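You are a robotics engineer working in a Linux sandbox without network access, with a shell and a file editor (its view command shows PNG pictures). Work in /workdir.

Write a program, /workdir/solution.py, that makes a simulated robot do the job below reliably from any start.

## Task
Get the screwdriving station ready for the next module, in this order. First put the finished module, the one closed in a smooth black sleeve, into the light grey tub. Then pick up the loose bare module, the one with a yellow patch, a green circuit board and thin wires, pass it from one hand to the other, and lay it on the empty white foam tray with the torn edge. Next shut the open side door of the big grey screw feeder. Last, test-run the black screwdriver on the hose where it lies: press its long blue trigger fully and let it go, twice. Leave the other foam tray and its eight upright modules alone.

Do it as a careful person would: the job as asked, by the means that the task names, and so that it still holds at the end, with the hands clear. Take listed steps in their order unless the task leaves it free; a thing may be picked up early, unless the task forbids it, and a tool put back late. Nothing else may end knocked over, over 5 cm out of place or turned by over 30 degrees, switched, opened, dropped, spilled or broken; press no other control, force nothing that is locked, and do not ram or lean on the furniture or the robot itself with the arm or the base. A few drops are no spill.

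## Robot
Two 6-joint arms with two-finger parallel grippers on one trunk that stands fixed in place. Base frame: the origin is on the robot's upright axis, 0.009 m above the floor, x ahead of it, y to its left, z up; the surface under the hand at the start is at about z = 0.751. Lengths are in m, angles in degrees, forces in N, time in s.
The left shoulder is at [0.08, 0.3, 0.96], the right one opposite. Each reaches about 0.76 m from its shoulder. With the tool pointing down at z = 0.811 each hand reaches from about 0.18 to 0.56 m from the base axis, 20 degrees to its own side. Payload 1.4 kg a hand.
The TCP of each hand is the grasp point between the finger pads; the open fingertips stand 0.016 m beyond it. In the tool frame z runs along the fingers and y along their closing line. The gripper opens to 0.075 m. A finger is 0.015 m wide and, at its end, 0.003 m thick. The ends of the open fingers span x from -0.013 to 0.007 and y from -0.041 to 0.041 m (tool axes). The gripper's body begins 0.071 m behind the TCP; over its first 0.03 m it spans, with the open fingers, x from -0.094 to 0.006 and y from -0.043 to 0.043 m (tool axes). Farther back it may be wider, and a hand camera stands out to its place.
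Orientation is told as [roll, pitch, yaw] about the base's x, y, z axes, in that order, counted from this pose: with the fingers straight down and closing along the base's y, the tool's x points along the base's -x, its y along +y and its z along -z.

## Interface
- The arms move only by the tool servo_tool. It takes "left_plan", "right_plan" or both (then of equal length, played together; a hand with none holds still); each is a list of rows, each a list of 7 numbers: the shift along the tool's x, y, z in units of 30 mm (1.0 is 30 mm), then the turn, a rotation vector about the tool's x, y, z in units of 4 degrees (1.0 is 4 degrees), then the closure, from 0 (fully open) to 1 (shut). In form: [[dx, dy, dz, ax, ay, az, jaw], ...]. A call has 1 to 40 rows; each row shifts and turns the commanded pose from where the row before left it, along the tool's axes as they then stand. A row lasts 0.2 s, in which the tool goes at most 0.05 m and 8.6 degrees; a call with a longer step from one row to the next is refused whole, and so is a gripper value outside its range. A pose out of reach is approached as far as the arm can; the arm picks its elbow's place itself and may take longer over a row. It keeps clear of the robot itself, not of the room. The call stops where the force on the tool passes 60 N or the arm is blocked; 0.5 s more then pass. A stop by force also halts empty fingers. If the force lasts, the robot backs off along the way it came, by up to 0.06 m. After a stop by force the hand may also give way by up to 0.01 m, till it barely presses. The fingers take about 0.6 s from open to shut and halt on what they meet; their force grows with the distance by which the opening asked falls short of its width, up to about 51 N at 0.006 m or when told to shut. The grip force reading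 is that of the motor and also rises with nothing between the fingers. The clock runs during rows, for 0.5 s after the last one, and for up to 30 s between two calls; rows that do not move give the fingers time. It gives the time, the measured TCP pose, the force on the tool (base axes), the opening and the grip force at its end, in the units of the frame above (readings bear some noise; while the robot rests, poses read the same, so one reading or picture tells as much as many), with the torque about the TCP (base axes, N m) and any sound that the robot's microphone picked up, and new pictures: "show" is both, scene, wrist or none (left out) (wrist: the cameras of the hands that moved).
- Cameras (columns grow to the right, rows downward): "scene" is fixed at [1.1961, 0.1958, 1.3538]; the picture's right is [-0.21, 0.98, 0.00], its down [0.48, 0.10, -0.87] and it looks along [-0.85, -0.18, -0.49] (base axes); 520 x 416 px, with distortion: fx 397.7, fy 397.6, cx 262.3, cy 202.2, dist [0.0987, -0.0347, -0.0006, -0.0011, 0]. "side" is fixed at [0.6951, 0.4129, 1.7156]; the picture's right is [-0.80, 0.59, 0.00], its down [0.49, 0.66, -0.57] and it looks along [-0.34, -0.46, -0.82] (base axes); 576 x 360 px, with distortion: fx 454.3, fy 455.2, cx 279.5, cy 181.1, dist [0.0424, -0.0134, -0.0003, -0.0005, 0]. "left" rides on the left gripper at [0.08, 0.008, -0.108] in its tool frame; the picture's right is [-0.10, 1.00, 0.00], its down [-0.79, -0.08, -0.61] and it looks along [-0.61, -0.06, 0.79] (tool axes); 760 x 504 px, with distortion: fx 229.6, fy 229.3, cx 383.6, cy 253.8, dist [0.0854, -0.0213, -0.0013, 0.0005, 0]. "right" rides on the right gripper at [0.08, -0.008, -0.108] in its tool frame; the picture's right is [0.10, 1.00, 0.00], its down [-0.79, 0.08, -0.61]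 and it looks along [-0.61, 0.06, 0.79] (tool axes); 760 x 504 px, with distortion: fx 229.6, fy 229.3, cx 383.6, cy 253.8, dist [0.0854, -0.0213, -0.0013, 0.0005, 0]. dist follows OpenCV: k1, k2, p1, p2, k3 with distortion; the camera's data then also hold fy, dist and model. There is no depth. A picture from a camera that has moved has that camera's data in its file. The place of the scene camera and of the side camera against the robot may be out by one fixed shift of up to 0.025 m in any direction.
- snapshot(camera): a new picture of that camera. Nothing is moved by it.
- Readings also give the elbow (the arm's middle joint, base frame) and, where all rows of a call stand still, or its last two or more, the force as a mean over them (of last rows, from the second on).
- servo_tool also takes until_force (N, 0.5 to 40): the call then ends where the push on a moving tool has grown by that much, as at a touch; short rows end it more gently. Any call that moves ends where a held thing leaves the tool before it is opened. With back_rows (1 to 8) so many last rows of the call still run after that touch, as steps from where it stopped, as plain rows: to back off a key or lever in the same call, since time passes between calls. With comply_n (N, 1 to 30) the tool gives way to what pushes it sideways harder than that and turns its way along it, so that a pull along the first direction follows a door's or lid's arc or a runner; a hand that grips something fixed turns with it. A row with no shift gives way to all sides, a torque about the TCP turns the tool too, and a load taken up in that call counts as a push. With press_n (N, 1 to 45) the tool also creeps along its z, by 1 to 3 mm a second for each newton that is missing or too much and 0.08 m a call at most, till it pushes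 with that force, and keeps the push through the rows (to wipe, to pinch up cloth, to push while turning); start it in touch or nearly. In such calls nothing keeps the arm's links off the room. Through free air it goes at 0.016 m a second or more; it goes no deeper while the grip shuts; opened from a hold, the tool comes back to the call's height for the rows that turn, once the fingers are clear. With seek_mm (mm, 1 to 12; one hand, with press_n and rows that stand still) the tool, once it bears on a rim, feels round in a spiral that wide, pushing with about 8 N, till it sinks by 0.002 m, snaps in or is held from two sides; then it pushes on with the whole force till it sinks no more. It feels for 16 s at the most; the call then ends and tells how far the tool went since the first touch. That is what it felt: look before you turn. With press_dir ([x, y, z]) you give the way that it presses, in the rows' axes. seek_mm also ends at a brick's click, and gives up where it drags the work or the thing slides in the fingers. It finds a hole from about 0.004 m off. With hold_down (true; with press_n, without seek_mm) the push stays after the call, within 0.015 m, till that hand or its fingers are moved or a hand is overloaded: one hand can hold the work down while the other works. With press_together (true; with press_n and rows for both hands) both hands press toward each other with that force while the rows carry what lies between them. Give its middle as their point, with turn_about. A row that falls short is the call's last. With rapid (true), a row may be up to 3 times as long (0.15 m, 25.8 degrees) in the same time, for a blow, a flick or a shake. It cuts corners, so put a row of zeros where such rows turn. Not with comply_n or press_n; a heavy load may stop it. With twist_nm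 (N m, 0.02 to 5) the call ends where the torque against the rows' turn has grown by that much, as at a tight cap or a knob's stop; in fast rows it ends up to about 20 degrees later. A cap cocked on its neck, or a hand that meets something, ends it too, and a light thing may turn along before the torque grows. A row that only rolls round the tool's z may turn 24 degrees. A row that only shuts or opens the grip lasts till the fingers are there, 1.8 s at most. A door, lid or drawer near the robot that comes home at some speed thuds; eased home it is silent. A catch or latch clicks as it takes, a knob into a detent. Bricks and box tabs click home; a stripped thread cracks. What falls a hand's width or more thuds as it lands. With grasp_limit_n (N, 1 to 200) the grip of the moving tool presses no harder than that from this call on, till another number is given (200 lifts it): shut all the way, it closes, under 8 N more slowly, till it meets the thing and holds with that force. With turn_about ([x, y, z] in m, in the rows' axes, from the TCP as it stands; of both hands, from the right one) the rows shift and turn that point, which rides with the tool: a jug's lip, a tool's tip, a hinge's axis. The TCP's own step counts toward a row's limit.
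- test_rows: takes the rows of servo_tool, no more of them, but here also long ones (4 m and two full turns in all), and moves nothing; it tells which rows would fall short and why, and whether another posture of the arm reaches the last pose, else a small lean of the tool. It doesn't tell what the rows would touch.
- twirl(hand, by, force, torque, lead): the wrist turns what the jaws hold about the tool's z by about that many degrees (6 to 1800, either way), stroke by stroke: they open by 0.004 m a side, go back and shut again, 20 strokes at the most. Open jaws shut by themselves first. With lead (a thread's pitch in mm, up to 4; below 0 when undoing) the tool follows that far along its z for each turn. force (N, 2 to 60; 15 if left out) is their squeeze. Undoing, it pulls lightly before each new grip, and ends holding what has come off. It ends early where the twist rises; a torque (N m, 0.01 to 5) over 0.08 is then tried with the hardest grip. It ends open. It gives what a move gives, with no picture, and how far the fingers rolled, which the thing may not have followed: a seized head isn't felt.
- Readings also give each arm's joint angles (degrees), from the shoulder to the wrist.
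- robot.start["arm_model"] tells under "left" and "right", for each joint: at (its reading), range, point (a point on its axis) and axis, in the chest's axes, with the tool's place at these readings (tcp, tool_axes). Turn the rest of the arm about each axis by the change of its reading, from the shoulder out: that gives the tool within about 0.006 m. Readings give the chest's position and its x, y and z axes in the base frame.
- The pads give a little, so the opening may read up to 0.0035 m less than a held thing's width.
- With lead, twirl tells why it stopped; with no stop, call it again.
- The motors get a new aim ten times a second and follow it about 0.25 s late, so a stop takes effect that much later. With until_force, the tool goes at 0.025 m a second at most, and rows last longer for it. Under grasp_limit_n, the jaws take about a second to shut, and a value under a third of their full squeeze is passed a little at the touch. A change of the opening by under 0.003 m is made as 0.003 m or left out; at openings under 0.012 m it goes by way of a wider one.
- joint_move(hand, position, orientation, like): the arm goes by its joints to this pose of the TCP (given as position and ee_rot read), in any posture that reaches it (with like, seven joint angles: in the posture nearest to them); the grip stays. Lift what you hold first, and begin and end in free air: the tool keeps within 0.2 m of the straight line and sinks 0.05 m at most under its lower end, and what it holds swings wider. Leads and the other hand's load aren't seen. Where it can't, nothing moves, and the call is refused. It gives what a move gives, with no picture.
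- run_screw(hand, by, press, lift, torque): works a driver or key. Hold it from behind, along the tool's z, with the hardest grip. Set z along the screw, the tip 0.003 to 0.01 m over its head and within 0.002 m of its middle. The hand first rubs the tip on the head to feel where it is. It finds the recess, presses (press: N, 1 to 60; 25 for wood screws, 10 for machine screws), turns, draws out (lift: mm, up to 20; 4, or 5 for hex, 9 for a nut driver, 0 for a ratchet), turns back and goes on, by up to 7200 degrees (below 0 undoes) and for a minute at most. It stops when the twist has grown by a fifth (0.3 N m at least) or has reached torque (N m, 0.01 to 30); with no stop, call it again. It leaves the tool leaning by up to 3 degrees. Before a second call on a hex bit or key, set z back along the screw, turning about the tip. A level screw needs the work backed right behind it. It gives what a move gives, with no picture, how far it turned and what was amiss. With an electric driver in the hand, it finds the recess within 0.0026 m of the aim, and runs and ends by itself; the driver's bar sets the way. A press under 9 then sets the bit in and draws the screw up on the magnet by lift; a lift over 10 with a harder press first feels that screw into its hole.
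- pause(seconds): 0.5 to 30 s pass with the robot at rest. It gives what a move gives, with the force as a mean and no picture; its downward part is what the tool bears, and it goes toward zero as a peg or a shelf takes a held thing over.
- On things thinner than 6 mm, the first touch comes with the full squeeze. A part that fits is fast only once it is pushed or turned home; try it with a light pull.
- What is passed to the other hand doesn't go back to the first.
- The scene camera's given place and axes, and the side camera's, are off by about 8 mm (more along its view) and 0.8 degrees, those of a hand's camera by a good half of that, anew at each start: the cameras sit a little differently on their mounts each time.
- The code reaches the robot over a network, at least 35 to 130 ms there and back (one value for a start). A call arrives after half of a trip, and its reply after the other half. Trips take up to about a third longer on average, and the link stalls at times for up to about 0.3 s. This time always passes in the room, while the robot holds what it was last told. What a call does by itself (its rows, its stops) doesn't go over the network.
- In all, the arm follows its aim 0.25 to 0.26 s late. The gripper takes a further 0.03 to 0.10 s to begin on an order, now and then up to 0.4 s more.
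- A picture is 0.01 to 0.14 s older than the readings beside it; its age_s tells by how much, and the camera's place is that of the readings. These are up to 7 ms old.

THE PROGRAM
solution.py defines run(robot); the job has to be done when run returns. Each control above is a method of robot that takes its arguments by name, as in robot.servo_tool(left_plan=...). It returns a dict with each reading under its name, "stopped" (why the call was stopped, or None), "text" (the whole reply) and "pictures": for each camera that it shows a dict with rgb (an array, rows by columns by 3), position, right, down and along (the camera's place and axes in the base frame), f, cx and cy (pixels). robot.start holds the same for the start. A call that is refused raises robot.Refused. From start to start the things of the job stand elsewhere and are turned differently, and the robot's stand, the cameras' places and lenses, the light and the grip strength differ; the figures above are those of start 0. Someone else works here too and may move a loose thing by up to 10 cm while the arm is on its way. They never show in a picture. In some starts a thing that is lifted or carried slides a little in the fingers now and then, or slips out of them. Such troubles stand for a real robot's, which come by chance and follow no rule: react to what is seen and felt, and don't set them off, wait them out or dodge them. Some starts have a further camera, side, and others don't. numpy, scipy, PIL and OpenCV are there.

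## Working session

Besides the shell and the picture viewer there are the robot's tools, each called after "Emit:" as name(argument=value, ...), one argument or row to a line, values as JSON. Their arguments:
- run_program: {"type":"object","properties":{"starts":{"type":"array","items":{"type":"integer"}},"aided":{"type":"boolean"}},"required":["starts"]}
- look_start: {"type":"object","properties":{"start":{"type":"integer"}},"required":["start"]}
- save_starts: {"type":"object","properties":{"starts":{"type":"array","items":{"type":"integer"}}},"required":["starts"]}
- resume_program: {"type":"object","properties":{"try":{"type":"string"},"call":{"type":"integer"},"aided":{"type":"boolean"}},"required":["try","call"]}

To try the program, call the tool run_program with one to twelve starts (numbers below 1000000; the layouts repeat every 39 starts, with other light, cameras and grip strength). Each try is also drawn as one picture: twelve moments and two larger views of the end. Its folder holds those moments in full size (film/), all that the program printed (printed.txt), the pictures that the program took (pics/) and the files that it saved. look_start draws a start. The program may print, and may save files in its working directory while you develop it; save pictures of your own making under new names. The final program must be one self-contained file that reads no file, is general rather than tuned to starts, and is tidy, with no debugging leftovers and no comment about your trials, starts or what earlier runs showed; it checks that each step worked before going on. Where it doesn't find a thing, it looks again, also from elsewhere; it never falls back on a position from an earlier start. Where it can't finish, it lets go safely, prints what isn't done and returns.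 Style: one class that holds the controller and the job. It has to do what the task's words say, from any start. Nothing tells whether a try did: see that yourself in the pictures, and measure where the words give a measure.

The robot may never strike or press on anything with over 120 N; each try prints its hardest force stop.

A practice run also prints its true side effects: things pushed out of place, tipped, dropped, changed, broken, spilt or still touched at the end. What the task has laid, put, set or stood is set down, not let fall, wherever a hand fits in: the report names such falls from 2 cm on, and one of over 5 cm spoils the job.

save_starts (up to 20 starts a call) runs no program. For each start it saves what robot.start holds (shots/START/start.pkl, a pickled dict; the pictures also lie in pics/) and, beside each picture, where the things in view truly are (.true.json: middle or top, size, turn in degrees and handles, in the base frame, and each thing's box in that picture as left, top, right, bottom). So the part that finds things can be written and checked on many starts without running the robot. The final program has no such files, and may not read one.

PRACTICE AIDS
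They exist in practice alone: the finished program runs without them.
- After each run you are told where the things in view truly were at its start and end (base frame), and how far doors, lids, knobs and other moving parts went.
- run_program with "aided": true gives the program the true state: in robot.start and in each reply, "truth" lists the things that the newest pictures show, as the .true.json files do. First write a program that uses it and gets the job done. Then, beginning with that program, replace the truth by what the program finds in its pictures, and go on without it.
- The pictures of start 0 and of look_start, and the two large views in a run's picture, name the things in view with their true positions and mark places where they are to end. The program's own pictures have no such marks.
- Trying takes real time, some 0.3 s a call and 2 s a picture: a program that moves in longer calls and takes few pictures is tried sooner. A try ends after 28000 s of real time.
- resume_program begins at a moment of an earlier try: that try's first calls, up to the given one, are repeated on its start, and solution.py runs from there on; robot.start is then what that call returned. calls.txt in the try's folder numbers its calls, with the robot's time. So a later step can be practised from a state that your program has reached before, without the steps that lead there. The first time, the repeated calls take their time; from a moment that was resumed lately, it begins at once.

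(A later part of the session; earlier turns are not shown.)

```bash
cd /workdir/dev && cat p1_head.py p2_arm.py
```

```text
"""Gets the screwdriving station ready for the next module.

The arms first calibrate themselves: the hand cameras' pictures are matched on the mottled bench
mat, which gives the joints' true offsets, the cameras' mounts and the bench's height. Things are
then found by fitting simple shapes to the pictures, and every move is checked against them.
Lengths are in m and angles in radians unless a name or comment says degrees.
"""
from itertools import product
from types import SimpleNamespace

import cv2
import numpy as np
from scipy.spatial.transform import Rotation

SIDE = {"left": 1, "right": -1}
OTHER = {"left": "right", "right": "left"}
FINGERS_DOWN = np.diag([-1.0, 1.0, -1.0])
UP = np.array([0.0, 0.0, 1.0])
FULL_OPENING = 0.075
JOINT_FRICTION = np.radians([0.25, 0.5, 0.38, 0.22, 0.3, 0.25])
BACKLASH = np.radians([0.12, 0.04, 0.02, 0, 0.07, 0.04])
JOINT_STIFFNESS = np.array([80, 80, 80, 10, 10, 10])
HARDEST_PUSH = 45
LONGEST_LAG = 4.7
HEADINGS = np.radians(np.arange(0, 360, 10))
SKEWS = np.radians([0, -8, 8, -16, 16, -24, 24])
HOVER = 0.046
REACH = 0.79
WORKPLACE_RADIUS = 0.68
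HOSE_REACH = 0.35

# The bench is mapped on a grid of this pitch.
PITCH = 0.002
GRID = np.dstack(np.meshgrid(np.arange(0.04, 0.94, PITCH), np.arange(-0.56, 0.78, PITCH)))

# One finger's outline near its tip as its own camera sees it (tool frame, y from the pad).
FINGER_OUTLINE = np.array([[6.5, 9.3, -14.4], [6.5, 6.2, -0.5], [6.5, 2.8, 15.6], [6.2, 0, 15.4],
                           [-3.7, 0, 15.6], [-21.8, 0, -6.3]]) / 1000
FINGERTIP = np.array([0.0065, 0.0015, 0.016])
APEX = FINGERTIP * (1, 0, 1)
TIP_MIDDLE, TIP_HALF = np.array([[0.0015, 0, 0.016], [0.005, 0.003, 0]])
PAD = np.array([0, 0, 0.009])


def turn(axis, angle):
    """Rotation matrices about a coordinate axis (0, 1, 2); the angle may be an array."""
    angle = np.asarray(angle, float)
    i, j = (axis + 1) % 3, (axis + 2) % 3
    matrix = np.zeros(angle.shape + (3, 3))
    matrix[..., axis, axis] = 1
    matrix[..., i, i] = matrix[..., j, j] = np.cos(angle)
    matrix[..., j, i] = np.sin(angle)
    matrix[..., i, j] = -np.sin(angle)
    return matrix


def frame(position=(0, 0, 0), axes=np.eye(3)):
    """4 x 4 poses from positions and rotation matrices."""
    position = np.asarray(position, float)
    pose = np.zeros(np.broadcast_shapes(position.shape[:-1], axes.shape[:-2]) + (4, 4))
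    pose[..., :3, :3], pose[..., :3, 3], pose[..., 3, 3] = axes, position, 1
    return pose


def from_vector(vector):
    return frame(vector[..., :3], Rotation.from_rotvec(vector[..., 3:]).as_matrix())


def to_vector(pose):
    angles = Rotation.from_matrix(pose[..., :3, :3]).as_rotvec()
    return np.concatenate([pose[..., :3, 3], angles], -1)


def inverse(pose):
    return np.linalg.inv(pose)


def moved(pose, points):
    """Points given in the frame of a pose (or of several), in its parent frame."""
    return np.asarray(points) @ np.swapaxes(pose[..., :3, :3], -1, -2) + pose[..., None, :3, 3]


def norm(vectors):
    return np.linalg.norm(vectors, axis=-1)


def rows_between(start, goal):
    """How far poses are apart, in the longest steps that a plain row of the robot may make."""
    change = to_vector(inverse(start) @ goal)
    return np.maximum(norm(change[..., :3]) / 0.048, norm(change[..., 3:]) / 0.145)


def bearing(vector):
    return np.arctan2(vector[..., 1], vector[..., 0])


def aim(heading, tilt, roll=0.0):
    """Tool axes with the fingers tilted from straight down toward a heading."""
    return turn(2, heading) @ turn(1, -np.asarray(tilt)) @ turn(2, roll) @ FINGERS_DOWN


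def combinations(*ranges):
    """All combinations of the ranges' values, one array for each range."""
    return [values.ravel() for values in np.meshgrid(*ranges, indexing="ij")]


def masked_blur(image, mask, sigma):
    blurred = cv2.GaussianBlur(image * mask, (0, 0), sigma)
    return blurred / (cv2.GaussianBlur(mask, (0, 0), sigma) + 1e-4)


def surroundings(image, mask):
    """Around each pixel, the mean of a picture where the mask is set."""
    value, weight = (cv2.resize(part, None, fx=0.125, fy=0.125, interpolation=cv2.INTER_AREA)
                     for part in (image * mask, mask))
    overall = (value.sum() + 0.4) / (weight.sum() + 1)
    value, weight = (cv2.GaussianBlur(part, (0, 0), 2.5) for part in (value, weight))
    return cv2.resize((value + 0.02 * overall) / (weight + 0.02), image.shape[::-1])


def peak(score):
    """A score picture's highest value and its place to a part of a pixel; None at the rim."""
    _, best, _, (u, v) = cv2.minMaxLoc(score)
    if not (0 < u < score.shape[1] - 1 and 0 < v < score.shape[0] - 1):
        return best, None
    before = np.array([score[v, u - 1], score[v - 1, u]])
    after = np.array([score[v, u + 1], score[v + 1, u]])
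    return best, (u, v) + 0.5 * (before - after) / (before + after - 2 * best - 1e-9)


def project(view, points):
    """Pixels of base-frame points in a view; far outside the picture if they are out of sight."""
    local = (np.asarray(points) - view.pose[:3, 3]) @ view.pose[:3, :3]
    depth = np.maximum(local[..., 2], 1e-3)
    x, y = local[..., 0] / depth, local[..., 1] / depth
    k1, k2, p1, p2, k3 = view.dist
    r2 = np.minimum(x * x + y * y, 4.2)
    gain, near = 1 + r2 * (k1 + r2 * (k2 + r2 * k3)), r2 < 4.2
    u = x * gain + near * (2 * p1 * x * y + p2 * (r2 + 2 * x * x))
    v = y * gain + near * (2 * p2 * x * y + p1 * (r2 + 2 * y * y))
    return np.clip(np.stack([u, v], -1) * view.focal + view.centre, -2e4, 2e4)


def rays(view, pixels):
    """Unit rays through pixels, in the camera's frame."""
    flat = (np.asarray(pixels, float).reshape(-1, 1, 2) - view.centre) / view.focal
    flat = cv2.undistortPointsIter(flat, np.eye(3), view.dist, None, None, (3, 30, 1e-7))[:, 0]
    ray = np.c_[flat, np.ones(len(flat))]
    return ray / norm(ray)[:, None]


def unproject(view, pixels, height):
    """Where the rays through pixels meet a level plane."""
    ray = rays(view, pixels) @ view.pose[:3, :3].T
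    reach = (height - view.pose[2, 3]) / np.minimum(ray[:, 2:], -1e-3)
    return view.pose[:3, 3] + ray * reach


def sample(image, pixels):
    """Values of a picture at an array of pixels with two leading dimensions; 0 outside it."""
    return cv2.remap(image, pixels.astype(np.float32), None, cv2.INTER_LINEAR)


def block(low, high, pose=np.eye(4)):
    """A box between two corners (mm) in the frame of a pose, as its own pose and half its size."""
    low, high = np.array([low, high]) / 1000
    return pose @ frame((low + high) / 2), (high - low) / 2


def skin(colour, low, high, faces, rounding=(0, 0, 0), weight=1.0, steps=7, least=-1.0):
    """Points on faces (x low, X high, ...) of a rounded box in mm, with their area vectors.

    A thing only counts as found where the evidence of this part's colour is over least.
    """
    low, high, rounding = np.array([low, high, rounding]) / 1000
    counts = np.ceil(steps * np.sqrt((high - low) / (high - low).max())).astype(int) + 1
    points, areas = [], []
    for face in faces:
        axis = "xyz".index(face.lower())
        i, j = (axis + 1) % 3, (axis + 2) % 3
        mesh = np.full((counts[j], counts[i], 3), (high if face.isupper() else low)[axis])
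        mesh[..., i], mesh[..., j] = np.meshgrid(np.linspace(low[i], high[i], counts[i]),
                                                 np.linspace(low[j], high[j], counts[j]))
        core = np.clip(mesh, low + rounding, high - rounding)
        out = (mesh - core) / np.maximum(rounding, 1e-9)
        mesh = core + rounding * out / np.maximum(norm(out), 1)[..., None]
        a, b, c, d = mesh[:-1, :-1], mesh[:-1, 1:], mesh[1:, 1:], mesh[1:, :-1]
        points.append((a + b + c + d).reshape(-1, 3) / 4)
        areas.append(np.cross(c - a, d - b).reshape(-1, 3) * (0.5 if face.isupper() else -0.5))
    return SimpleNamespace(colour=colour, points=np.vstack(points),
                           areas=weight * np.vstack(areas), least=least)


def mat_around(pose, level, radius, slope):
    """A ring of bare mat around a thing, in its frame. The points face outward by the slope,
    so that those behind the thing don't count."""
    outward = turn(2, np.linspace(0, 2 * np.pi, 60, endpoint=False))[:, :, 0]
    points = moved(inverse(pose), np.r_[pose[:2, 3], level] + radius * outward)
    return SimpleNamespace(colour="mat", points=points, areas=(UP + slope * outward) @ pose[:3, :3])


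# The things, each in its own frame and in mm: how it looks, the boxes that it fills, the mark by
# which it is first spotted (colour, place, radius) and the ring of mat around it (radius, slope).
# A module's origin is its middle, with the grey cap toward -x. The feeder's is the foot of the
# front corner beside the door, and the screwdriver's lies under the trigger, nose toward +x.
SHAPES = {
    "sleeved module": SimpleNamespace(
        parts=[skin("dark", (-15.5, -15.5, -7.5), (19, 15.5, 7.5), "XyYzZ", (0, 7, 7), least=0.25),
               skin("light", (-19, -16.7, -8.5), (-15.5, 16.7, 8.5), "xyYzZ", (0, 8, 8), 1.5)],
        boxes=[((-19, -16.5, -8.3), (19, 16.5, 8.3))],
        mark=("solid", (0, 0, 4), 18), ring=(34, 1.2)),
    "bare module": SimpleNamespace(
        parts=[skin("cream", (-22.5, -11.5, 7.5), (-14.5, 13, 7.5), "Z", weight=2.5, least=0.1),
               skin("light", (-31, -16, -8.7), (-27.5, 17.5, 8.7), "xyYzZ", (0, 8, 8)),
               skin("dark", (-27.5, -14.5, -7.5), (-12, 16.5, 7.5), "XYz", (0, 3, 3)),
               skin("dark", (-27.5, -13, 7.5), (-23, 15, 7.5), "Z")],
        boxes=[((-31, -17, -8.7), (-10, 17.5, 8.7)), ((-10, -17, -7.5), (20, -13, 7))],
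        mark=("solid", (-21, 0, 4), 14), ring=(44, 0.8)),
    "tub": SimpleNamespace(
        parts=[skin("light", (-63, -46, 35), (63, 46, 35), "Z", (20, 20, 0), steps=18, least=0.6),
               skin("light", (-60, -43, 0), (60, 43, 35), "xXyY", (18, 18, 0), 0.5)],
        boxes=[((-66, -48, 0), (66, -37, 37)), ((-66, 37, 0), (66, 48, 37)),
               ((-66, -48, 0), (-52, 48, 37)), ((52, -48, 0), (66, 48, 37))],
        mark=("light", (0, 0, 30), 55), ring=(80, 2.5)),
    "tray": SimpleNamespace(
        parts=[skin("light", (-66, -69, 0), (66, 69, 14), "xXyYZ", steps=14, least=0.6),
               skin("slotted", (-50, -50, 14), (50, 50, 14), "Z", steps=9, least=0)],
        boxes=[((-70, -70, 0), (70, 70, 14))],
        mark=("light", (0, 0, 14), 70), ring=None),
    "screwdriver": SimpleNamespace(
        parts=[skin("blue", (-32.5, -6, 44), (32.5, 6, 44), "Z", weight=8, steps=18, least=0.2),
               skin("dark", (-80, -18, 3), (66, 18, 39), "yY", (0, 18, 18), least=0.1),
               skin("solid", (90, -16, 5), (140, 16, 37), "yYZ", (0, 16, 16), 1.5),
               skin("light", (-90, -23, 0), (-83, 23, 38), "xZ", weight=0.5),
               skin("light", (-66, -4, 41), (-54, 4, 41), "Z", weight=3, steps=4),
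               skin("light", (70, -12, 40), (87, 30, 40), "Z", weight=2)],
        boxes=[((-95, -26, 0), (40, 30, 44)), ((20, -24, 0), (208, 56, 46)),
               ((-20, -45, 0), (30, -25, 72)), ((30, -58, 0), (190, -25, 92))],
        mark=("blue", (0, 0, 44), 20), ring=None),
    "feeder": SimpleNamespace(
        parts=[skin("yellow", (3, -113, 117), (3, -31, 163), "x", weight=3, steps=12, least=0.3),
               skin("navy", (174, 0, 237), (302, 0, 285), "Y", weight=2, steps=20),
               skin("solid", (3, -228, 20), (318, 0, 70), "xY", steps=16, least=0.3),
               skin("not yellow", (3, -125, 117), (3, -113, 163), "x", weight=3),
               skin("not yellow", (3, -31, 117), (3, -19, 163), "x", weight=3),
               skin("not navy", (162, 0, 237), (174, 0, 285), "Y", weight=2),
               skin("not navy", (302, 0, 237), (314, 0, 285), "Y", weight=2),
               skin("not navy", (174, 0, 227), (302, 0, 237), "Y", weight=2, steps=12),
               skin("not navy", (174, 0, 285), (302, 0, 295), "Y", weight=2, steps=12)],
        boxes=[((-5, -241, 0), (350, 3, 305)), ((10, -230, 300), (350, -30, 335))],
        mark=("yellow", (0, -75, 138), 35), ring=None),
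}

# Where each module belongs, and there the height of the floor and half its usable size.
HOLDERS = {"sleeved module": "tub", "bare module": "tray"}
FLOORS = {"tub": (0.004, (0.052, 0.034)), "tray": (0.014, (0.056, 0.056))}

# The feeder's door: its hinge on the feeder, and its sweep, leaf and knob about that hinge.
HINGE = frame((0.157, 0.003, 0))
DOOR_SWEEP = ((-124, 0, 164), (0, 124, 262))
DOOR_BOXES = [((-124, -5, 164), (3, -2, 262)), ((-116, -2, 217), (-100, 21, 233))]
KNOB = (-0.107, 0.011, 0.224)

TRIGGER_END = (0.026, 0, 0.044)

# Where the fingers may close on a module: point (mm), closing axis, width (mm) and reluctance.
BY_HEAD = ((-20.5, 0, 0), 1, 34, 0.0)
BY_BOARD = ((2, -15.3, 0), 1, 2, 0.0)
GRIPS = {"sleeved module": [((1, 0, 0), 1, 31, 0.0), ((0, -4, 0), 0, 38, 0.8)],
         "bare module": [BY_HEAD, ((-21, 2, 0), 0, 20, 0.3)]}


def corners(name):
    """The corners of a thing's boxes in its own frame."""
    return np.array([corner for box in SHAPES[name].boxes for corner in product(*zip(*box))]) / 1000


def raised(poses, height=HOVER):
    return frame(UP * height) @ poses


def drawn_back(poses, length):
    return poses @ frame(-UP * length)


def require(condition, setback):
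    if not condition:
        raise RuntimeError(setback)


class Station:
    """The controller of both arms and the job."""

    def __init__(self, robot):
        self.robot = robot
        self.reading = robot.start
        self.random = np.random.default_rng(0)
        self.arms = {hand: self.read_arm_model(hand) for hand in SIDE}
        self.bench = 0.76
        self.views = []
        self.matches = {}
        self.things = {}
        self.moved_at = dict.fromkeys(SHAPES, 0)
        self.hunches = {}
        self.clutter = {}
        self.solids = {"trunk": [(frame((0.03, 0, 0.825)), np.array([0.145, 0.42, 0.065])),
                                 (frame((0, 0, 1.2)), np.array([0.04, 0.04, 0.5]))]}
        self.clicks = 0
        self.setbacks = []
        self.receiver = None
        self.door_pushes = 0
        self.door_clicked = False
        self.test_runs = 0

    def trace(self, *words): pass

    # ---------------------------------------------------------------- kinematics

    def read_arm_model(self, hand):
        """One arm's link lengths and joint ranges, with room for its calibration and state."""
        model = self.robot.start["arm_model"][hand]
        base, shoulder, _, elbow, wrist, swivel, _ = np.array(model["point"])
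        angles, axis = np.radians(model["at"]), np.array(model["axis"][5])
        centre = swivel - axis * ((swivel - wrist) @ axis)
        forearm = wrist - elbow
        low, high = np.radians(np.delete(model["range"], 2, 0)).T
        crook = angles[1] + angles[3] - np.arctan2(norm(forearm[:2]), forearm[2])
        low[2] = crook
        margin = np.radians([2, 2, 12, 2, 12, 2])
        picture = self.robot.start["pictures"][hand]
< truncated lines 331-408 >
...ts, read) < arm.high)
        return joints, inside.all(-1)

    # ---------------------------------------------------------------- clearance

    def balls(self, hand, joints, opening, load=None):
        """The arm as balls: centres, radii and parts (0 fingertip, 1 hand, 2 wrist, 3 arm)."""
        tip = [(2, 1.5, 11.5, 4.5), (-3, 1.5, 11, 4.5), (1, 4, 1, 6), (-12, 4, 0, 6),
               (-1, 7, -12, 8), (-22, 7, -13, 8)]
        root = [(-4, 12, -29, 12), (-34, 12, -29, 12)]
        root += [(x, 14, -53, 16) for x in (-7, -32, -57, -81)]
        body = [(x, y, -73, 17) for x in (-8, -44, -82) for y in (-30, 0, 30)]
        body += [(-44, 0, z, 32) for z in (-110, -145, -180)]
        body += [(-85, 0, -95, 16), (15, 0, -113, 8), (45, 0, -113, 8),
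                 (85, 8 * SIDE[hand], -114, 16)]
        fingers = [(x, side * (y + 500 * opening), z, r) for x, y, z, r in tip + root
                   for side in (-1, 1)]
        held = [(*point, 1) for point in 1000 * moved(load.carried, corners(load.name))
                ] if load else []
        groups = [[(0, 0, z, 48) for z in (0, 66, 132, 198, 264)],
                  [(-45 + z / 7, 0, z, 42) for z in (20, 70, 120, 170, 215)],
                  [(0, 0, 0, 43), (-52, 0, 74, 38), (-80, 0, 74, 39), (-72, 0, 40, 37)],
                  held + fingers + body]
        groups = [np.array(group) / 1000 for group in groups]
        centres = np.concatenate([moved(self.arms[hand].stand @ link, group[:, :3])
                                  for link, group in zip(self.links(hand, joints), groups)], -2)
        counts = [10, 4, len(held) + 2 * len(tip), 2 * len(root) + len(body)]
        return centres, np.vstack(groups)[:, 3], np.repeat([3, 2, 0, 1], counts)

    def gaps(self, points):
        """The points' distances from each solid and from the clutter."""
        gaps = {}
        for name, boxes in self.solids.items():
            outside = [abs((points - pose[:3, 3]) @ pose[:3, :3]) - half for pose, half in boxes]
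            gaps[name] = np.min([norm(np.maximum(by, 0)) + np.minimum(by.max(-1), 0)
                                 for by in outside], 0)
        for name, (distances, height) in self.clutter.items():
            cells = np.rint((points[..., :2] - GRID[0, 0]) / PITCH).astype(int)
            cells = np.clip(cells, 0, np.array(distances.shape[::-1]) - 1)
            over = np.maximum(points[..., 2] - self.bench - height, 0)
            gaps[name] = np.hypot(distances[cells[..., 1], cells[..., 0]], over)
        return gaps

    def room(self, spots, ignored=None):
        """How far spots of the bench are from each thing on it."""
        gaps = self.gaps(np.c_[spots, np.full(len(spots), self.bench + 0.008)])
        return np.maximum([gap for name, gap in gaps.items() if name != ignored], 0)

    def clearance(self, hand, joints, opening=None, touch=(), parked=False):
        """The least gap between the arm and all else, for each row of joint angles.

        The fingertips and their load may meet what touch names. The other arm is taken as it
        stands, or as parked.
        """
        opening, other = self.width(hand) if opening is None else opening, OTHER[hand]
        centres, radii, parts = self.balls(hand, np.atleast_2d(joints), opening,
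                                           self.arms[hand].load)
        gaps = {**self.gaps(centres), "bench": centres[..., 2] - self.bench}
        for name in ("trunk", *self.clutter):
            gaps[name][:, parts == 3] = 1
        gaps["self"] = norm(centres[:, :, None] - centres[:, None, :8]).min(-1) - 0.045
        gaps["self"][:, (parts > 1) | (radii > 0.03)] = 1
        posture = self.solve(other, self.parking(other))[0] if parked else self.joints(other)
        theirs, their_radii, _ = self.balls(other, posture, self.width(other), self.arms[other].load)
        square = (centres ** 2).sum(-1)[..., None] + (theirs ** 2).sum(-1) - 2 * centres @ theirs.T
        gaps["hand"] = (np.sqrt(np.maximum(square, 0)) - their_radii).min(-1)
        for name in set(touch) & set(gaps):
            gaps[name][:, parts == 0] = 1
        return (np.min(list(gaps.values()), 0) - radii).min(-1)

    def cheapest(self, costs, stops, opening=None, touch=(), least=0.002, parked=None):
        """The cost and the number of the best choice; the cost is infinite if none will do.

        Each stop gives a hand and its tool's pose for every choice. It must be in reach and
        clear, and costs more the nearer it comes to a joint's limit, to an obstacle or to a
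        posture in which the arm was stopped. After setbacks chance has a say, so that the same
        thing isn't tried again and again.
        """
        postures, costs = [], costs + 0.25 * len(self.setbacks) * self.random.random(len(costs))
        if parked is None:
            parked = not self.arms[OTHER[stops[0][0]]].load
        for hand, poses in stops:
            arm, (joints, reached) = self.arms[hand], self.solve(hand, poses)
            spare = np.minimum(joints - arm.low, arm.high - joints).min(-1)
            costs = np.where(reached, costs + np.exp(-spare / 0.2) / len(stops), np.inf)
            for snag in arm.snags:
                costs = costs + 3 * np.exp(-(norm(joints - snag) / 0.3) ** 2)
            postures.append((hand, joints))
        order, best = np.argsort(costs), (np.inf, 0)
        for batch in np.split(order, range(40, len(order), 40))[:50]:
            if costs[batch[0]] + 0.3 >= best[0]:
                break
            gap = np.min([self.clearance(hand, joints[batch], opening, touch, parked)
                          for hand, joints in postures], 0) - least
            total = np.where(gap > 0, costs[batch] + np.exp(-gap / 0.008), np.inf)
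            best = min(best, (total.min(), batch[total.argmin()]))
        return best

    # ---------------------------------------------------------------- motion

    def width(self, hand):
        return max(self.reading[f"{hand}_width"], 0.0)

    def send(self, hand, poses, **options):
        """Commands poses in the motors' terms, one a row. Tells whether all rows ran."""
        arm, rows = self.arms[hand], []
        for pose in poses:
            count = int(rows_between(arm.sent, pose) / (3 if options.get("rapid") else 1)) + 1
            change = to_vector(inverse(arm.sent) @ pose)
            stops = arm.sent @ from_vector(np.linspace(0, 1, count + 1)[:, None] * change)
            for step in to_vector(inverse(stops[:-1]) @ stops[1:]):
                rows.append(np.r_[step[:3] / 0.03, np.degrees(step[3:]) / 4,
                                  max(1 - arm.opening / FULL_OPENING, 0)].tolist())
            arm.sent = pose
        for first in range(0, len(rows), 40):
            before, plan = self.read_joints(hand), {f"{hand}_plan": rows[first:first + 40]}
            self.reading = self.robot.servo_tool(**plan, **options)
            self.clicks += sum("heard" in line and "click" in line
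                               for line in self.reading["text"].splitlines())
            arm.slack = np.clip(arm.slack + before - self.read_joints(hand), -BACKLASH, BACKLASH)
            if self.reading["stopped"] or "out of reach" in self.reading["text"]:
                arm.sent, arm.in_step = self.read_pose(hand), False
                arm.snags.append(self.joints(hand))
                return False
        return True

    def get_in_step(self, hand):
        """Rows are relative to the commanded pose, so after a stop that is set anew."""
        arm, pose = self.arms[hand], self.read_pose(hand)
        if arm.in_step:
            return
        try:
            self.reading = self.robot.joint_move(
                hand=hand, position=list(self.reading[f"{hand}_position"]),
                orientation=list(self.reading[f"{hand}_ee_rot"]),
                like=list(self.reading[f"{hand}_joint angles"]))
        except self.robot.Refused:
            return
        arm.sent, arm.in_step = pose, True

    def pace(self, hand, corners, speed):
        """Rows along a path of joint angles that start and end gently."""
        path = np.vstack([np.linspace(a, b, 12)[1:] for a, b in zip(corners, corners[1:])])
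        path = np.vstack([corners[0], path])
        poses = self.tool(hand, path)
        steps = to_vector(inverse(poses[:-1]) @ poses[1:])
        swing = min(0.12, 0.9 * speed)
        cost = np.max([norm(steps[:, :3]) / (0.2 * speed), norm(steps[:, 3:]) / swing,
                       abs(np.diff(path, axis=0)).max(1) / 0.16], 0)
        clock = np.r_[0, np.cumsum(cost + 1e-6)]
        count = int(np.ceil(clock[-1] + 2))
        shares = np.minimum(np.minimum(np.arange(count) + 1, count - np.arange(count)), 3)
        times = np.cumsum(shares) / shares.sum() * clock[-1]
        return np.stack([np.interp(times, clock, column) for column in path.T], -1)

    def follow(self, hand, corners, speed=0.2, **options):
        """Goes from here along a path of true joint angles, leading them by their friction."""
        arm = self.arms[hand]
        rows = self.pace(hand, [self.joints(hand), *corners], speed)
        motion = np.diff(np.vstack([self.joints(hand), rows]), axis=0)
        heading = motion / (abs(motion).max(1, keepdims=True) + 1e-9)
        aims = rows + JOINT_FRICTION * np.tanh(8 * heading) - self.joint_error(hand, rows)
        poses = self.links(hand, np.clip(aims, arm.low - 0.02, arm.high + 0.02))[3]
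        return self.send(hand, poses, **options)

    def settle(self, hand, goal, tolerance=0.0015):
        """Creeps onto a pose that the soft joints have stopped short of. Gives what is left."""
        arm = self.arms[hand]
        for _ in range(4):
            lack = goal[:3, 3] - self.tool(hand)[:3, 3]
            lead = self.tool(hand) @ inverse(self.read_pose(hand)) @ arm.sent
            if not (tolerance < norm(lack) < 0.015 and self.solve(hand, frame(lack / 2) @ lead)[1]
                    and self.send(hand, [frame(0.8 * lack) @ arm.sent] * 2)):
                break
        return norm(goal[:3, 3] - self.tool(hand)[:3, 3])

    def line(self, hand, start, goal):
        """Joint angles along the straight line between two poses, or None if out of reach."""
        change = to_vector(inverse(start) @ goal)
        count = int(max(norm(change[:3]) / 0.012, norm(change[3:]) / 0.08)) + 2
        poses = start @ from_vector(np.linspace(0, 1, count)[1:, None] * change)
        joints, reached = self.solve(hand, poses)
        smooth = len(joints) < 2 or abs(np.diff(joints, axis=0)).max() < 0.4
        return joints if reached[-1] and reached[1:].all() and smooth else None

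    def ways(self, hand, start, goal):
        """Paths of joint angles, the more direct ones first. A load is carried low and, if
        that can be done, not over other things."""
        arm = self.arms[hand]
        direct = np.linspace(start, goal, int(abs(goal - start).max() / 0.035) + 5)
        poses = self.tool(hand, direct)
        chord = np.linspace(poses[0, :3, 3], poses[-1, :3, 3], len(poses))
        arch = 1 - abs(np.linspace(-1, 1, len(poses))[:, None]) ** 3
        bows = np.stack(combinations(np.arange(-5, 6), np.arange(-5, 6), np.arange(6)), -1)
        bows = bows[np.argsort(norm(bows * (1, 1, 0.9)))[:200]]
        for careful in (True, False) if arm.load else (False,):
            for bow in bows * (0.03, 0.03, 0.008 if arm.load else 0.03):
                poses[:, :3, 3] = chord + arch * bow
                path, reached = self.solve(hand, poses)
                if not reached[2:].all() or abs(np.diff(path, axis=0)).max() > 0.2:
                    continue
                room = np.minimum(self.room(poses[:, :2, 3]), 0.045)
                if not careful or (room.min(1) > room[:, [0, -1]].min(1) - 0.01).all():
                    yield path
        for spread in np.repeat([0, 0.1, 0.2, 0.35, 0.5], [1, 40, 60, 60, 60]):
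            shares = np.sort(self.random.random((self.random.integers(1, 3), 1)), 0)
            vias = start + shares * (goal - start) + self.random.normal(0, spread, (len(shares), 6))
            vias[:, 1] -= spread
            stops = [start, *np.clip(vias, arm.low + spread / 4, arm.high - spread / 4), goal]
            yield np.vstack([np.linspace(a, b, int(abs(b - a).max() / 0.035) + 3)
                             for a, b in zip(stops, stops[1:])])

    def route(self, hand, goal):
        """A clear path of joint angles from here to the goal's, or None."""
        start, margin = self.joints(hand), 0.014 if self.arms[hand].load else 0.025
        ends = np.minimum(self.clearance(hand, [start, goal]) - 0.003, margin)
        for path in self.ways(hand, start, goal):
            need = np.minimum(ends[0] + 0.03 * abs(path - start).max(1),
                              ends[1] + 0.03 * abs(path - goal).max(1)).clip(None, margin)
            if all((self.clearance(hand, path[rows]) >= need[rows]).all()
                   for rows in (slice(2, None, 5), slice(None))):
                return path[1:]
        return None

    def go(self, hand, goal):
        """Takes the tool to a pose by a clear path. Tells whether it got there."""
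        joints, reached = self.solve(hand, goal)
        if self.clearance(hand, self.joints(hand))[0] > 0.015:
            self.get_in_step(hand)
        path = self.route(hand, joints) if reached else None
        return path is not None and self.follow(hand, path, 0.1 if self.arms[hand].load else 0.2)

    def parking(self, hand, outward=0.85):
        """The tool's pose above the bench near its own shoulder, swung outward by an angle."""
        place = np.r_[self.arms[hand].base[:2], self.bench + 0.22]
        return frame(place, turn(2, outward * SIDE[hand])) @ frame((0.235, 0, 0), FINGERS_DOWN)

    def park(self, hand):
        """Takes an empty hand out of the way."""
        arm = self.arms[hand]
        if not arm.parked and not arm.load:
            arm.parked = self.go(hand, self.parking(hand))

    def go_alone(self, hand, goal):
        """Like go, but first takes the other hand out of the way if that is empty."""
        self.park(OTHER[hand])
        self.arms[hand].parked = False
        return self.go(hand, goal)

    def travel(self, hand, goal):
        require(self.go_alone(hand, goal), f"the {hand} hand didn't get where it was going")

    def slide(self, hand, goal, speed=0.06, **options):
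        """Takes the tool straight to a pose that was checked beforehand."""
        path = self.line(hand, self.tool(hand), goal)
        if path is None:
            path = [self.solve(hand, goal)[0]]
        return self.follow(hand, path, speed, **options)

    def hold_still(self, hand, rows, **options):
        self.send(hand, [self.arms[hand].sent] * rows, **options)

    def set_fingers(self, hand, opening, force=20):
        self.arms[hand].opening = float(np.clip(opening, 0, FULL_OPENING))
        self.hold_still(hand, 3, grasp_limit_n=force)
```

```bash
cd /workdir/dev && cat p5_job.py
```

```text
    # ---------------------------------------------------------------- planning grasps

    @staticmethod
    def holds(name, pose, grips, tilts=(-30, -15, 0, 10, 20, 30, 40, 48)):
        """Ways to take a module with the fingers closing level: the tool's poses, from square
        to skewed, and how the module then lies in the tool. The tilts are in degrees."""
        holds = []
        for (point, axis, width, cost), side, tilt in product(grips, (-1, 1), np.radians(tilts)):
            if abs(pose[2, axis]) < 0.5:
                spot = moved(pose, np.array([point]) / 1000)[0] + 0.002 * UP
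                heading = bearing(pose[:3, axis]) + side * np.pi / 2
                tools = frame(spot, aim(heading + SKEWS, tilt)) @ frame(-PAD)
                holds.append(SimpleNamespace(name=name, tools=tools, width=width / 1000, cost=cost,
                                             carried=inverse(tools[0]) @ pose))
        return holds

    def giving_holds(self, pose):
        """The giver takes the bare module by its board, leaning away from the head."""
        holds = self.holds("bare module", pose, [BY_BOARD], [48])
        return [hold for hold in holds if hold.carried[2, 0] < -0.6]

    def receiving_holds(self, pose, tilts=(64,)):
        """The receiver takes it by the head, from the other end."""
        holds = self.holds("bare module", pose, [BY_HEAD], tilts)
        return [hold for hold in holds if hold.carried[2, 0] > 0.3]

    def plan_pick(self, hand, hold):
        """The cost of picking a module up with a hold, and the tool's pose for it."""
        stops = [(hand, raised(hold.tools, height)) for height in (0, HOVER / 2, HOVER)]
        touch = ("bench", "low clutter", "tray", hold.name)
        cost, best = self.cheapest(hold.cost + 3 * abs(SKEWS), stops, hold.width + 0.02, touch)
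        return cost, hold.tools[best]

    def plan_drop(self, hand, hold, spots, costs, floor=0.0, giver=None):
        """The cost of laying a module flat on the best of these spots, and the tool's pose for it.
        If a giver is named, the module must then lie so that this hand can take it to give it."""
        heading, tilt = combinations(HEADINGS, np.radians(np.r_[-30:45:10, 44:61:4]))
        tools = frame(axes=aim(heading, tilt))
        lean = np.arccos(abs((tools @ hold.carried)[:, 2, 2]).clip(0, 1))
        pose, spot = combinations(np.flatnonzero(lean < 0.5), range(len(spots)))
        if not len(pose):
            return np.inf, None
        outline = np.vstack([moved(hold.carried, corners(hold.name)), APEX])
        tools = tools[pose]
        lowest = moved(tools, outline)[..., 2].min(1)
        tools[:, :2, 3] = spots[spot] - moved(tools, outline).mean(1)[:, :2]
        tools[:, 2, 3] = self.bench + floor + 0.001 - lowest
        stops = [(hand, tools), (hand, raised(tools, HOVER - floor))]
        if giver:
            lying = tools @ hold.carried
            lying = frame(lying[:, :3, 3], turn(2, bearing(lying[:, :3, 0])))
            taking = lying @ inverse(self.giving_holds(np.eye(4))[0].carried)
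            stops += [(giver, taking), (giver, raised(taking))]
        touch = ("bench", "tray" if floor else "bench", hold.name)
        cost, best = self.cheapest(costs[spot] + 4 * lean[pose], stops, hold.width + 0.014, touch)
        return cost, tools[best]

    def plan_delivery(self, hand, hold):
        """Plans to lay a module where it belongs, as near the middle as may be."""
        holder = HOLDERS[hold.name]
        floor, half = FLOORS[holder]
        offsets = np.stack(combinations(*[np.arange(-4, 5) * 0.01] * 2), -1)
        offsets = offsets[norm(offsets) < min(half) - 0.023]
        spots = self.things[holder][:2, 3] + offsets @ self.things[holder][:2, :2].T
        return self.plan_drop(hand, hold, spots, (norm(offsets) / 0.02) ** 2, floor)

    def free_spots(self, name):
        """Spots of bare bench among the things of the job, and a cost for each that grows with
        the distance from the named module and with the nearness of all else."""
        spots = GRID[::20, ::20].reshape(-1, 2)
        known = np.vstack([moved(pose, corners(thing)) for thing, pose in self.things.items()])
        outline = cv2.convexHull(known[:, :2].astype(np.float32))
        inside = [cv2.pointPolygonTest(outline, tuple(spot), True) > -0.04 for spot in spots]
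        room = self.room(spots, name).min(0)
        free = inside & (room > 0.045)
        away = norm(spots[free] - self.things[name][:2, 3])
        return spots[free], 2 * away + 5 * np.exp(-room[free] / 0.03)

    def plan_transfer(self, name, hands, plan_drop):
        """The best hand, hold and tool pose to pick a module up so that it can be laid down."""
        least, plan = np.inf, None
        for hand, hold in product(hands, self.holds(name, self.things[name], GRIPS[name])):
            cost, tool = self.plan_pick(hand, hold)
            if cost < least:
                cost += plan_drop(hand, hold)[0]
            if cost < least:
                least, plan = cost, (hand, hold, tool)
        return plan

    # ---------------------------------------------------------------- handling

    def reach_down(self, hand, hold, tool):
        """Sets the open fingers around a module, after a last look at it from just above."""
        self.arms[hand].opening = hold.width + 0.04
        self.travel(hand, raised(tool))
        tool = self.confirm(hand, hold.name) @ tool
        self.arms[hand].opening = hold.width + 0.02
        self.slide(hand, raised(tool, 0.024))
        self.settle(hand, raised(tool, 0.024), 0.0025)
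        self.slide(hand, tool, 0.04)
        require(self.settle(hand, tool) < 0.006, f"the fingers didn't get around the {hold.name}")

    def is_holding(self, hand):
        """Tells whether the fingers still hold their load. The thin board can't be told from
        nothing by the opening, so then the hand's camera decides."""
        load = self.arms[hand].load
        if load.width > 0.01:
            return self.width(hand) > 0.01
        views, seed = [self.look(hand)], self.tool(hand) @ load.carried
        spread = (0.004, 0.004, 0.004, 0.1, 0.1, 0.1)
        score = self.fit(SHAPES[load.name].parts, views, seed[None], spread)[1]
        self.trace("holding", round(score, 2), self.width(hand))
        return score > 0.35

    def check_load(self, hand):
        """Makes sure that the load is still in the hand. If not, it will be looked for below."""
        name = self.arms[hand].load.name
        if not self.is_holding(hand):
            self.unload(hand)
            raise RuntimeError(f"the {name} is not in the {hand} hand")

    def unload(self, hand):
        """Notes that the load has left the hand."""
        arm = self.arms[hand]
        pose = self.tool(hand) @ arm.load.carried
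        pose[2, 3] = min(pose[2, 3], self.bench + 0.02)
        self.note(arm.load.name, pose)
        self.moved_at[arm.load.name] = len(self.views)
        arm.load = None

    def grip(self, hand, hold):
        """Shuts the fingers on a module and checks their opening against its width."""
        self.set_fingers(hand, 0)
        self.hold_still(hand, 3)
        self.trace("grip", hand, self.width(hand), hold.width)
        if not -0.007 < self.width(hand) - hold.width < 0.009:
            self.set_fingers(hand, hold.width + 0.02)
            raise RuntimeError(f"the fingers didn't close on the {hold.name}")
        self.arms[hand].load = hold
        self.solids.pop(hold.name, None)

    def pick(self, hand, hold, tool):
        self.reach_down(hand, hold, tool)
        self.grip(hand, hold)
        self.slide(hand, raised(self.tool(hand)))
        self.check_load(hand)

    def lay_down(self, hand, plan, holder=None):
        """Carries the load to a planned pose, on the bench or in a holder, and lets it go."""
        (cost, tool), load = plan, self.arms[hand].load
        require(cost < np.inf, f"the {hand} hand can't lay the {load.name} down")
        height = HOVER - (FLOORS[holder][0] if holder else 0)
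        self.travel(hand, raised(tool, height))
        if holder:
            correction = self.confirm(hand, holder) @ tool - tool
            tool = frame(correction[:3, 3]) @ tool
        self.settle(hand, raised(tool, height), 0.004)
        self.slide(hand, tool, 0.04)
        self.settle(hand, tool, 0.003)
        self.check_load(hand)
        require(self.tool(hand)[2, 3] < tool[2, 3] + 0.012, f"the {load.name} didn't come down")
        self.set_fingers(hand, self.width(hand) + 0.014)
        self.unload(hand)
        self.slide(hand, raised(self.tool(hand), height))

    def lay_aside(self, hand, giver=None):
        load = self.arms[hand].load
        self.lay_down(hand, self.plan_drop(hand, load, *self.free_spots(load.name), giver=giver))

    def deliver(self, hand):
        """Lays the load where it belongs, or on the bench if this hand can't get there."""
        load = self.arms[hand].load
        self.locate(HOLDERS[load.name])
        plan = self.plan_delivery(hand, load)
        if plan[0] < np.inf:
            self.lay_down(hand, plan, HOLDERS[load.name])
        else:
            self.lay_aside(hand)

    def nudge_toward(self, name, taker):
        """Slides a module toward a hand that can't reach it, with one finger of the other."""
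        hand, choices = OTHER[taker], []
        for hold, side in product(self.holds(name, self.things[name], GRIPS[name]), (-1, 1)):
            ends = hold.tools @ frame((0, 0.08 * side, 0))
            costs = 3 * abs(SKEWS) + 30 * norm(ends[:, :2, 3] - self.arms[taker].base[:2])
            stops = [(hand, poses) for poses in (raised(hold.tools), hold.tools, ends)]
            cost, best = self.cheapest(costs, stops, hold.width + 0.02, ("bench", name))
            choices.append((cost, hold, hold.tools[best], side))
        cost, hold, tool, side = min(choices, key=lambda choice: choice[0])
        require(cost < np.inf, f"no hand can get at the {name}")
        self.reach_down(hand, hold, tool)
        self.slide(hand, self.tool(hand) @ frame((0, 0.08 * side, 0)), 0.04)
        self.slide(hand, self.tool(hand) @ frame((0, -0.008 * side, 0)), 0.04)
        self.note(name, self.tool(hand) @ hold.carried)
        self.moved_at[name] = len(self.views)
        self.slide(hand, raised(self.tool(hand)))

    def take_to_give(self):
        """Picks the bare module up with a hand whose partner reaches the tray. Where it doesn't
        lie right for that, it is only turned or brought nearer for the next try."""
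        name, received = "bare module", self.receiving_holds(np.eye(4))[0]
        onward = {hand: self.plan_delivery(OTHER[hand], received)[0] for hand in SIDE}
        giver = min(onward, key=onward.get)
        require(onward[giver] < np.inf, "no hand reaches the tray")
        choices = [(*self.plan_pick(hand, hold), hand, hold)
                   for hand, hold in product(SIDE, self.giving_holds(self.things[name]))]
        choices = [choice for choice in choices
                   if choice[0] < np.inf and onward[choice[2]] < onward[giver] + 2]
        if choices:
            _, tool, hand, hold = min(choices, key=lambda choice: choice[0] + onward[choice[2]])
            self.pick(hand, hold, tool)
            return
        spots = self.free_spots(name)
        plan = self.plan_transfer(name, [giver],
                                  lambda hand, hold: self.plan_drop(hand, hold, *spots, giver=hand))
        if plan:
            self.pick(*plan)
            self.lay_aside(giver, giver)
        else:
            self.nudge_toward(name, giver)

    def present(self, giver):
        """Holds the bare module out low over the bench, where both hands get at it easily."""
        load, receiver = self.arms[giver].load, OTHER[giver]
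        spots, costs = self.free_spots(load.name)
        spot, heading = combinations(range(len(spots)), HEADINGS)
        places = np.c_[spots[spot], np.full(len(spot), self.bench + HOVER + 0.008)]
        gives = frame(places, aim(heading, np.radians(48))) @ frame(-PAD)
        module = frame(axes=aim(0, np.radians(48))) @ load.carried
        takes = gives @ load.carried @ inverse(self.receiving_holds(module)[0].carried)
        stops = [(hand, drawn_back(tools, length)) for length in (0, 0.05)
                 for hand, tools in ((giver, gives), (receiver, takes))]
        cost, best = self.cheapest(0.3 * costs[spot], stops, 0.055, least=0.012, parked=True)
        require(cost < np.inf, "there is no place to pass the module")
        self.travel(giver, gives[best])
        self.check_load(giver)

    def hand_over(self, giver):
        """The other hand looks at the module, takes it by the head, and the giver lets go."""
        self.present(giver)
        load, receiver = self.arms[giver].load, OTHER[giver]
        parts, pose, first = SHAPES[load.name].parts, self.tool(giver) @ load.carried, len(self.views) - 1
        self.arms[receiver].opening = FULL_OPENING
        for _ in range(2):
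            self.look_at(pose[:3, 3], UP - 0.6 * pose[:3, 0], [receiver])
        for standoff in (0.045, 0):
            pose, score = self.fit(parts, self.views[first:], pose[None],
                                   (0.004, 0.004, 0.004, 0.1, 0.1, 0.15), 24)
            self.trace("in hand", round(score, 2), to_vector(inverse(self.tool(giver) @ load.carried) @ pose))
            require(score > 0.35, "the module is not to be seen in the hand")
            holds = self.receiving_holds(pose, range(56, 81, 3))
            require(holds, "the module has rolled over in the hand")
            tools = np.array([hold.tools[0] for hold in holds])
            stops = [(receiver, drawn_back(tools, length)) for length in (0, 0.045)]
            cost, best = self.cheapest(0.3 * np.arange(len(holds)), stops, 0.058, ("hand",))
            require(cost < np.inf, "the other hand can't get at the module")
            if standoff:
                self.travel(receiver, drawn_back(tools[best], standoff))
                self.settle(receiver, drawn_back(tools[best], standoff), 0.003)
                self.look(receiver)
        self.arms[receiver].opening = 0.058
        self.slide(receiver, tools[best], 0.04)
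        require(self.settle(receiver, tools[best]) < 0.006, "the other hand didn't get there")
        self.grip(receiver, holds[best])
        self.receiver, self.arms[giver].load = receiver, None
        self.set_fingers(giver, 0.018)
        self.slide(giver, drawn_back(self.tool(giver), 0.05), 0.04)
        self.check_load(receiver)

    def press(self, hand, way, clicks, surplus, most):
        """Presses ever harder with the fingertips, up to the most force, until there have been
        more clicks than the given number; then harder by a surplus factor, and eases off.

        The soft joints press by lagging behind their aims. Far out, a firm push takes more lag
        than the robot will hold, so there its last part is one quick row in and one back.
        """
        arm, joints, tool = self.arms[hand], self.joints(hand), self.tool(hand)
        levers, forces = self.leverage(hand, joints), np.arange(0, most, 0.25)
        # A stretched arm draws inward as it gives, which a slant outward makes up for.
        slant = np.interp(norm(levers @ way / JOINT_STIFFNESS @ levers), (0.005, 0.011), (0, 0.11))
        push = way + slant * turn(2, bearing(tool[:3, 3] - arm.base))[:, 0]
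        bent = self.tool(hand, joints + np.outer(forces, levers @ push / JOINT_STIFFNESS))
        aims, step, enough = bent @ inverse(tool) @ arm.sent, 0, forces[-1]
        while True:
            if self.clicks > clicks:
                enough = min(enough, round(surplus * forces[step] + 5))
            gone, asked = (norm((pose - tool)[:3, 3]) for pose in (self.tool(hand), bent[step]))
            if forces[step] >= enough or gone > 0.012 + 0.08 * asked:
                break
            steady = rows_between(self.read_pose(hand), aims) < LONGEST_LAG
            onward = sum(steady & (forces <= min(forces[step] + 3, enough))) - 1
            if onward <= step:
                hardest = aims[(rows_between(aims[step], aims) < 3) & (forces <= enough)][-1]
                self.send(hand, [hardest, hardest, aims[step]], rapid=True)
                break
            step = onward
            if not self.send(hand, [aims[step]] * 3):
                break
        if not self.reading["stopped"]:
            self.send(hand, aims[np.linspace(step, 0, 6, dtype=int)])

    def back_off(self):
        """After a setback: frees both hands and notes a load that is gone."""
        for hand, arm in self.arms.items():
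            if self.clearance(hand, self.joints(hand))[0] < 0.015:
                tool = self.tool(hand)
                escapes = np.array([raised(drawn_back(tool, back), up) for back, up in
                                    ((0, 0.04), (0.03, 0.03), (0.05, 0))])
                cost, best = self.cheapest(np.zeros(3), [(hand, escapes)], least=-0.005, parked=False)
                if cost < np.inf:
                    self.slide(hand, escapes[best])
            if arm.load and not self.is_holding(hand):
                self.unload(hand)

    # ---------------------------------------------------------------- the job

    def carrier(self):
        return next((hand for hand, arm in self.arms.items() if arm.load), None)

    def survey(self):
        if not self.views:
            self.calibrate()
        self.map_clutter()
        self.locate("screwdriver", closely=False)
        self.locate("feeder", closely=False)
        self.solids["door"] = [block(*DOOR_SWEEP, self.things["feeder"] @ HINGE)]
        for name in ("tray", "tub", *HOLDERS):
            self.locate(name, closely=name in FLOORS)
        self.map_clutter()
        return True

    def stow_sleeved_module(self):
        name = "sleeved module"
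        if not self.carrier():
            self.locate(name)
            if self.is_in_holder(name):
                return True
            plan = self.plan_transfer(name, SIDE, self.plan_delivery)
            if not plan:
                tub = self.things["tub"][:3, 3]
                self.nudge_toward(name, min(SIDE, key=lambda hand: norm(self.arms[hand].base - tub)))
                return False
            self.pick(*plan)
        self.deliver(self.carrier())
        return False

    def pass_bare_module(self):
        name = "bare module"
        if not self.carrier():
            self.locate(name)
            if not self.receiver:
                self.take_to_give()
            elif self.is_in_holder(name):
                return True
            else:
                plan = self.plan_transfer(name, [self.receiver], self.plan_delivery)
                require(plan, f"the {self.receiver} hand can't get at the {name}")
                self.pick(*plan)
        hand = self.carrier()
        if hand and not self.receiver:
            if self.arms[hand].load.width < 0.01:
                self.hand_over(hand)
            else:
                self.lay_aside(hand, hand)
        if self.receiver:
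            self.deliver(self.receiver)
        return False

    def shut_door(self):
        """Pushes the door along its arc with the shut fingertips until its catch clicks."""
        angle = self.see_door()
        if (self.door_clicked and angle < 0.2) or (self.door_pushes > 1 and angle < 0.06):
            return True
        require(self.door_pushes < 4, "the door doesn't stay shut")
        hinge = self.things["feeder"] @ HINGE
        heading, tilt, roll, radius, height, lead = combinations(
            np.radians(np.arange(-130, -19, 10)), np.radians([30, 45, 60, 75, 90]),
            np.radians([-90, -45, 0, 45, 90]), [0.075, 0.095, 0.11], [0.19, 0.25], [0.25, 0.45, 0.7])
        axes = hinge[:3, :3] @ aim(heading, tilt, roll)

        def on_arc(angles):
            tips = hinge @ frame(axes=turn(2, -angles)) @ frame(np.c_[-radius, 0 * radius, height])
            return frame(tips[:, :3, 3], axes) @ frame(-APEX)

        starts, ajar = max(angle, 0) + lead, self.solids["door"]
        costs = (1 + axes[:, :, 2] @ hinge[:3, 1] + 15 * abs(radius - 0.095) + abs(lead - 0.45)
                 + 0.1 * abs(roll))
        choices = []
        for hand in SIDE:
            joints, reached = self.solve(hand, on_arc(starts))
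            self.solids["door"] = ajar
            reached[reached] = self.clearance(hand, joints[reached], 0, parked=True) > 0.012
            self.solids["door"] = [block(*box, hinge) for box in DOOR_BOXES]
            stops = [(hand, on_arc(share * starts)) for share in (-0.04, 0.3, 0.6, 1)]
            choices.append((*self.cheapest(np.where(reached, costs, np.inf), stops, 0,
                                           ("door", "feeder")), hand))
        self.solids["door"] = ajar
        cost, best, hand = min(choices)
        require(cost < np.inf, "no hand can get at the door")
        self.trace("door plan", hand, round(cost, 2), np.degrees([heading[best], tilt[best], roll[best]]), radius[best], height[best], lead[best])
        swing = [*np.linspace(starts[best], 0.1, 14), 0.07, 0.04, 0.01, -0.02, -0.05]
        arc = np.array([on_arc(np.full(len(starts), angle))[best] for angle in swing])
        self.set_fingers(hand, 0, 10)
        self.travel(hand, arc[0])
        clicks, path = self.clicks, self.solve(hand, arc)[0]
        for stretch in np.split(path, range(14, len(path))):
            if not self.follow(hand, stretch, 0.04) or self.clicks > clicks:
                break
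        else:
            self.press(hand, -hinge[:3, 1], clicks, 1, 14 + 8 * self.door_pushes)
        self.door_pushes += 1
        self.door_clicked |= self.clicks > clicks
        self.solids["door"] = [block(*box, hinge) for box in DOOR_BOXES]
        self.follow(hand, path[12::-1], 0.1)
        self.arms[hand].opening = FULL_OPENING
        return False

    def test_screwdriver(self):
        """Presses the trigger down with the shut fingertips, past its click, and lets it go.
        The hand stands as upright as it can, with its camera looking along the trigger."""
        self.locate("screwdriver")
        heading, tilt, roll = combinations(HEADINGS, np.radians(np.arange(0, 61, 2)),
                                           np.radians([0, -90, 90]))
        driver, axes, choices = self.things["screwdriver"], aim(heading, tilt, roll), []
        spot = moved(driver, TRIGGER_END + np.outer(np.minimum(tilt, 0.6), (0.004, 0.004, 0)))
        lowest = TIP_MIDDLE + np.clip(-0.03 * axes[:, 2], -TIP_HALF, TIP_HALF)
        tools = frame(spot, axes) @ frame(-lowest)
        for hand, arm in self.arms.items():
            sight = (raised(tools, 0.04) @ arm.mount)[:, :3, 3] - spot
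            swivel = self.solve(hand, tools)[0][:, 4] - np.pi / 2
            costs = 6 * tilt + 2 * abs(swivel) + 2 * abs(sight @ driver[:3, 1] / sight[:, 2])
            stops = [(hand, raised(tools, height)) for height in (-0.004, 0.04)]
            choices.append((*self.cheapest(costs, stops, 0, ["screwdriver"]), hand))
        cost, best, hand = min(choices)
        require(cost < np.inf, "no hand can get at the trigger")
        self.trace("trigger plan", hand, round(cost, 2), np.degrees([heading[best], tilt[best], roll[best]]))
        self.arms[hand].opening = 0.04
        self.travel(hand, raised(tools[best], 0.04))
        tool = self.confirm(hand, "screwdriver") @ tools[best]
        self.set_fingers(hand, 0, 10)
        while self.test_runs < 2:
            self.slide(hand, raised(tool, 0.01), 0.04)
            require(self.settle(hand, raised(tool, 0.01), 0.002) < 0.009,
                    "the fingers didn't get over the trigger")
            clicks = self.clicks
            self.slide(hand, raised(tool, -0.002), 0.02)
            self.press(hand, -UP, clicks, 1.3, HARDEST_PUSH)
            self.test_runs += self.clicks > clicks
            self.slide(hand, raised(tool, 0.04), 0.04)
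            self.get_in_step(hand)
            require(self.clicks > clicks, "the trigger didn't click")
        return True

    def attempt(self, action):
        """Runs an action and gives its result. A setback is noted and gives None."""
        try:
            return action()
        except (RuntimeError, self.robot.Refused) as setback:
            print(f"Setback: {setback}.")
            self.setbacks.append(str(setback))
            return None

    def persist(self, step):
        """Repeats a step until it finds its work done, or until the same setback keeps coming."""
        self.setbacks = []
        for _ in range(16):
            done = self.attempt(step)
            if done:
                return True
            if done is None:
                self.attempt(self.back_off)
                if self.setbacks.count(self.setbacks[-1]) > 4:
                    break
        return False

    def empty_hands(self):
        if self.carrier():
            self.lay_aside(self.carrier())
        return True

    def finish(self):
        """Sets down what a hand still holds and takes both hands clear."""
        self.attempt(self.back_off)
        self.persist(self.empty_hands)
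        for hand in (*SIDE, *SIDE):
            self.attempt(lambda: self.park(hand))

    def work(self):
        steps = [(self.survey, "find the things of the job"),
                 (self.stow_sleeved_module, "put the sleeved module into the tub"),
                 (self.pass_bare_module, "pass the bare module over and lay it on the tray"),
                 (self.shut_door, "shut the feeder's door"),
                 (self.test_screwdriver, "test-run the screwdriver twice")]
        while steps and self.persist(steps[0][0]):
            steps.pop(0)
        self.finish()
        print("Not done: " + "; ".join(task for _, task in steps) if steps else "The job is done.")


def run(robot):
    Station(robot).work()
```

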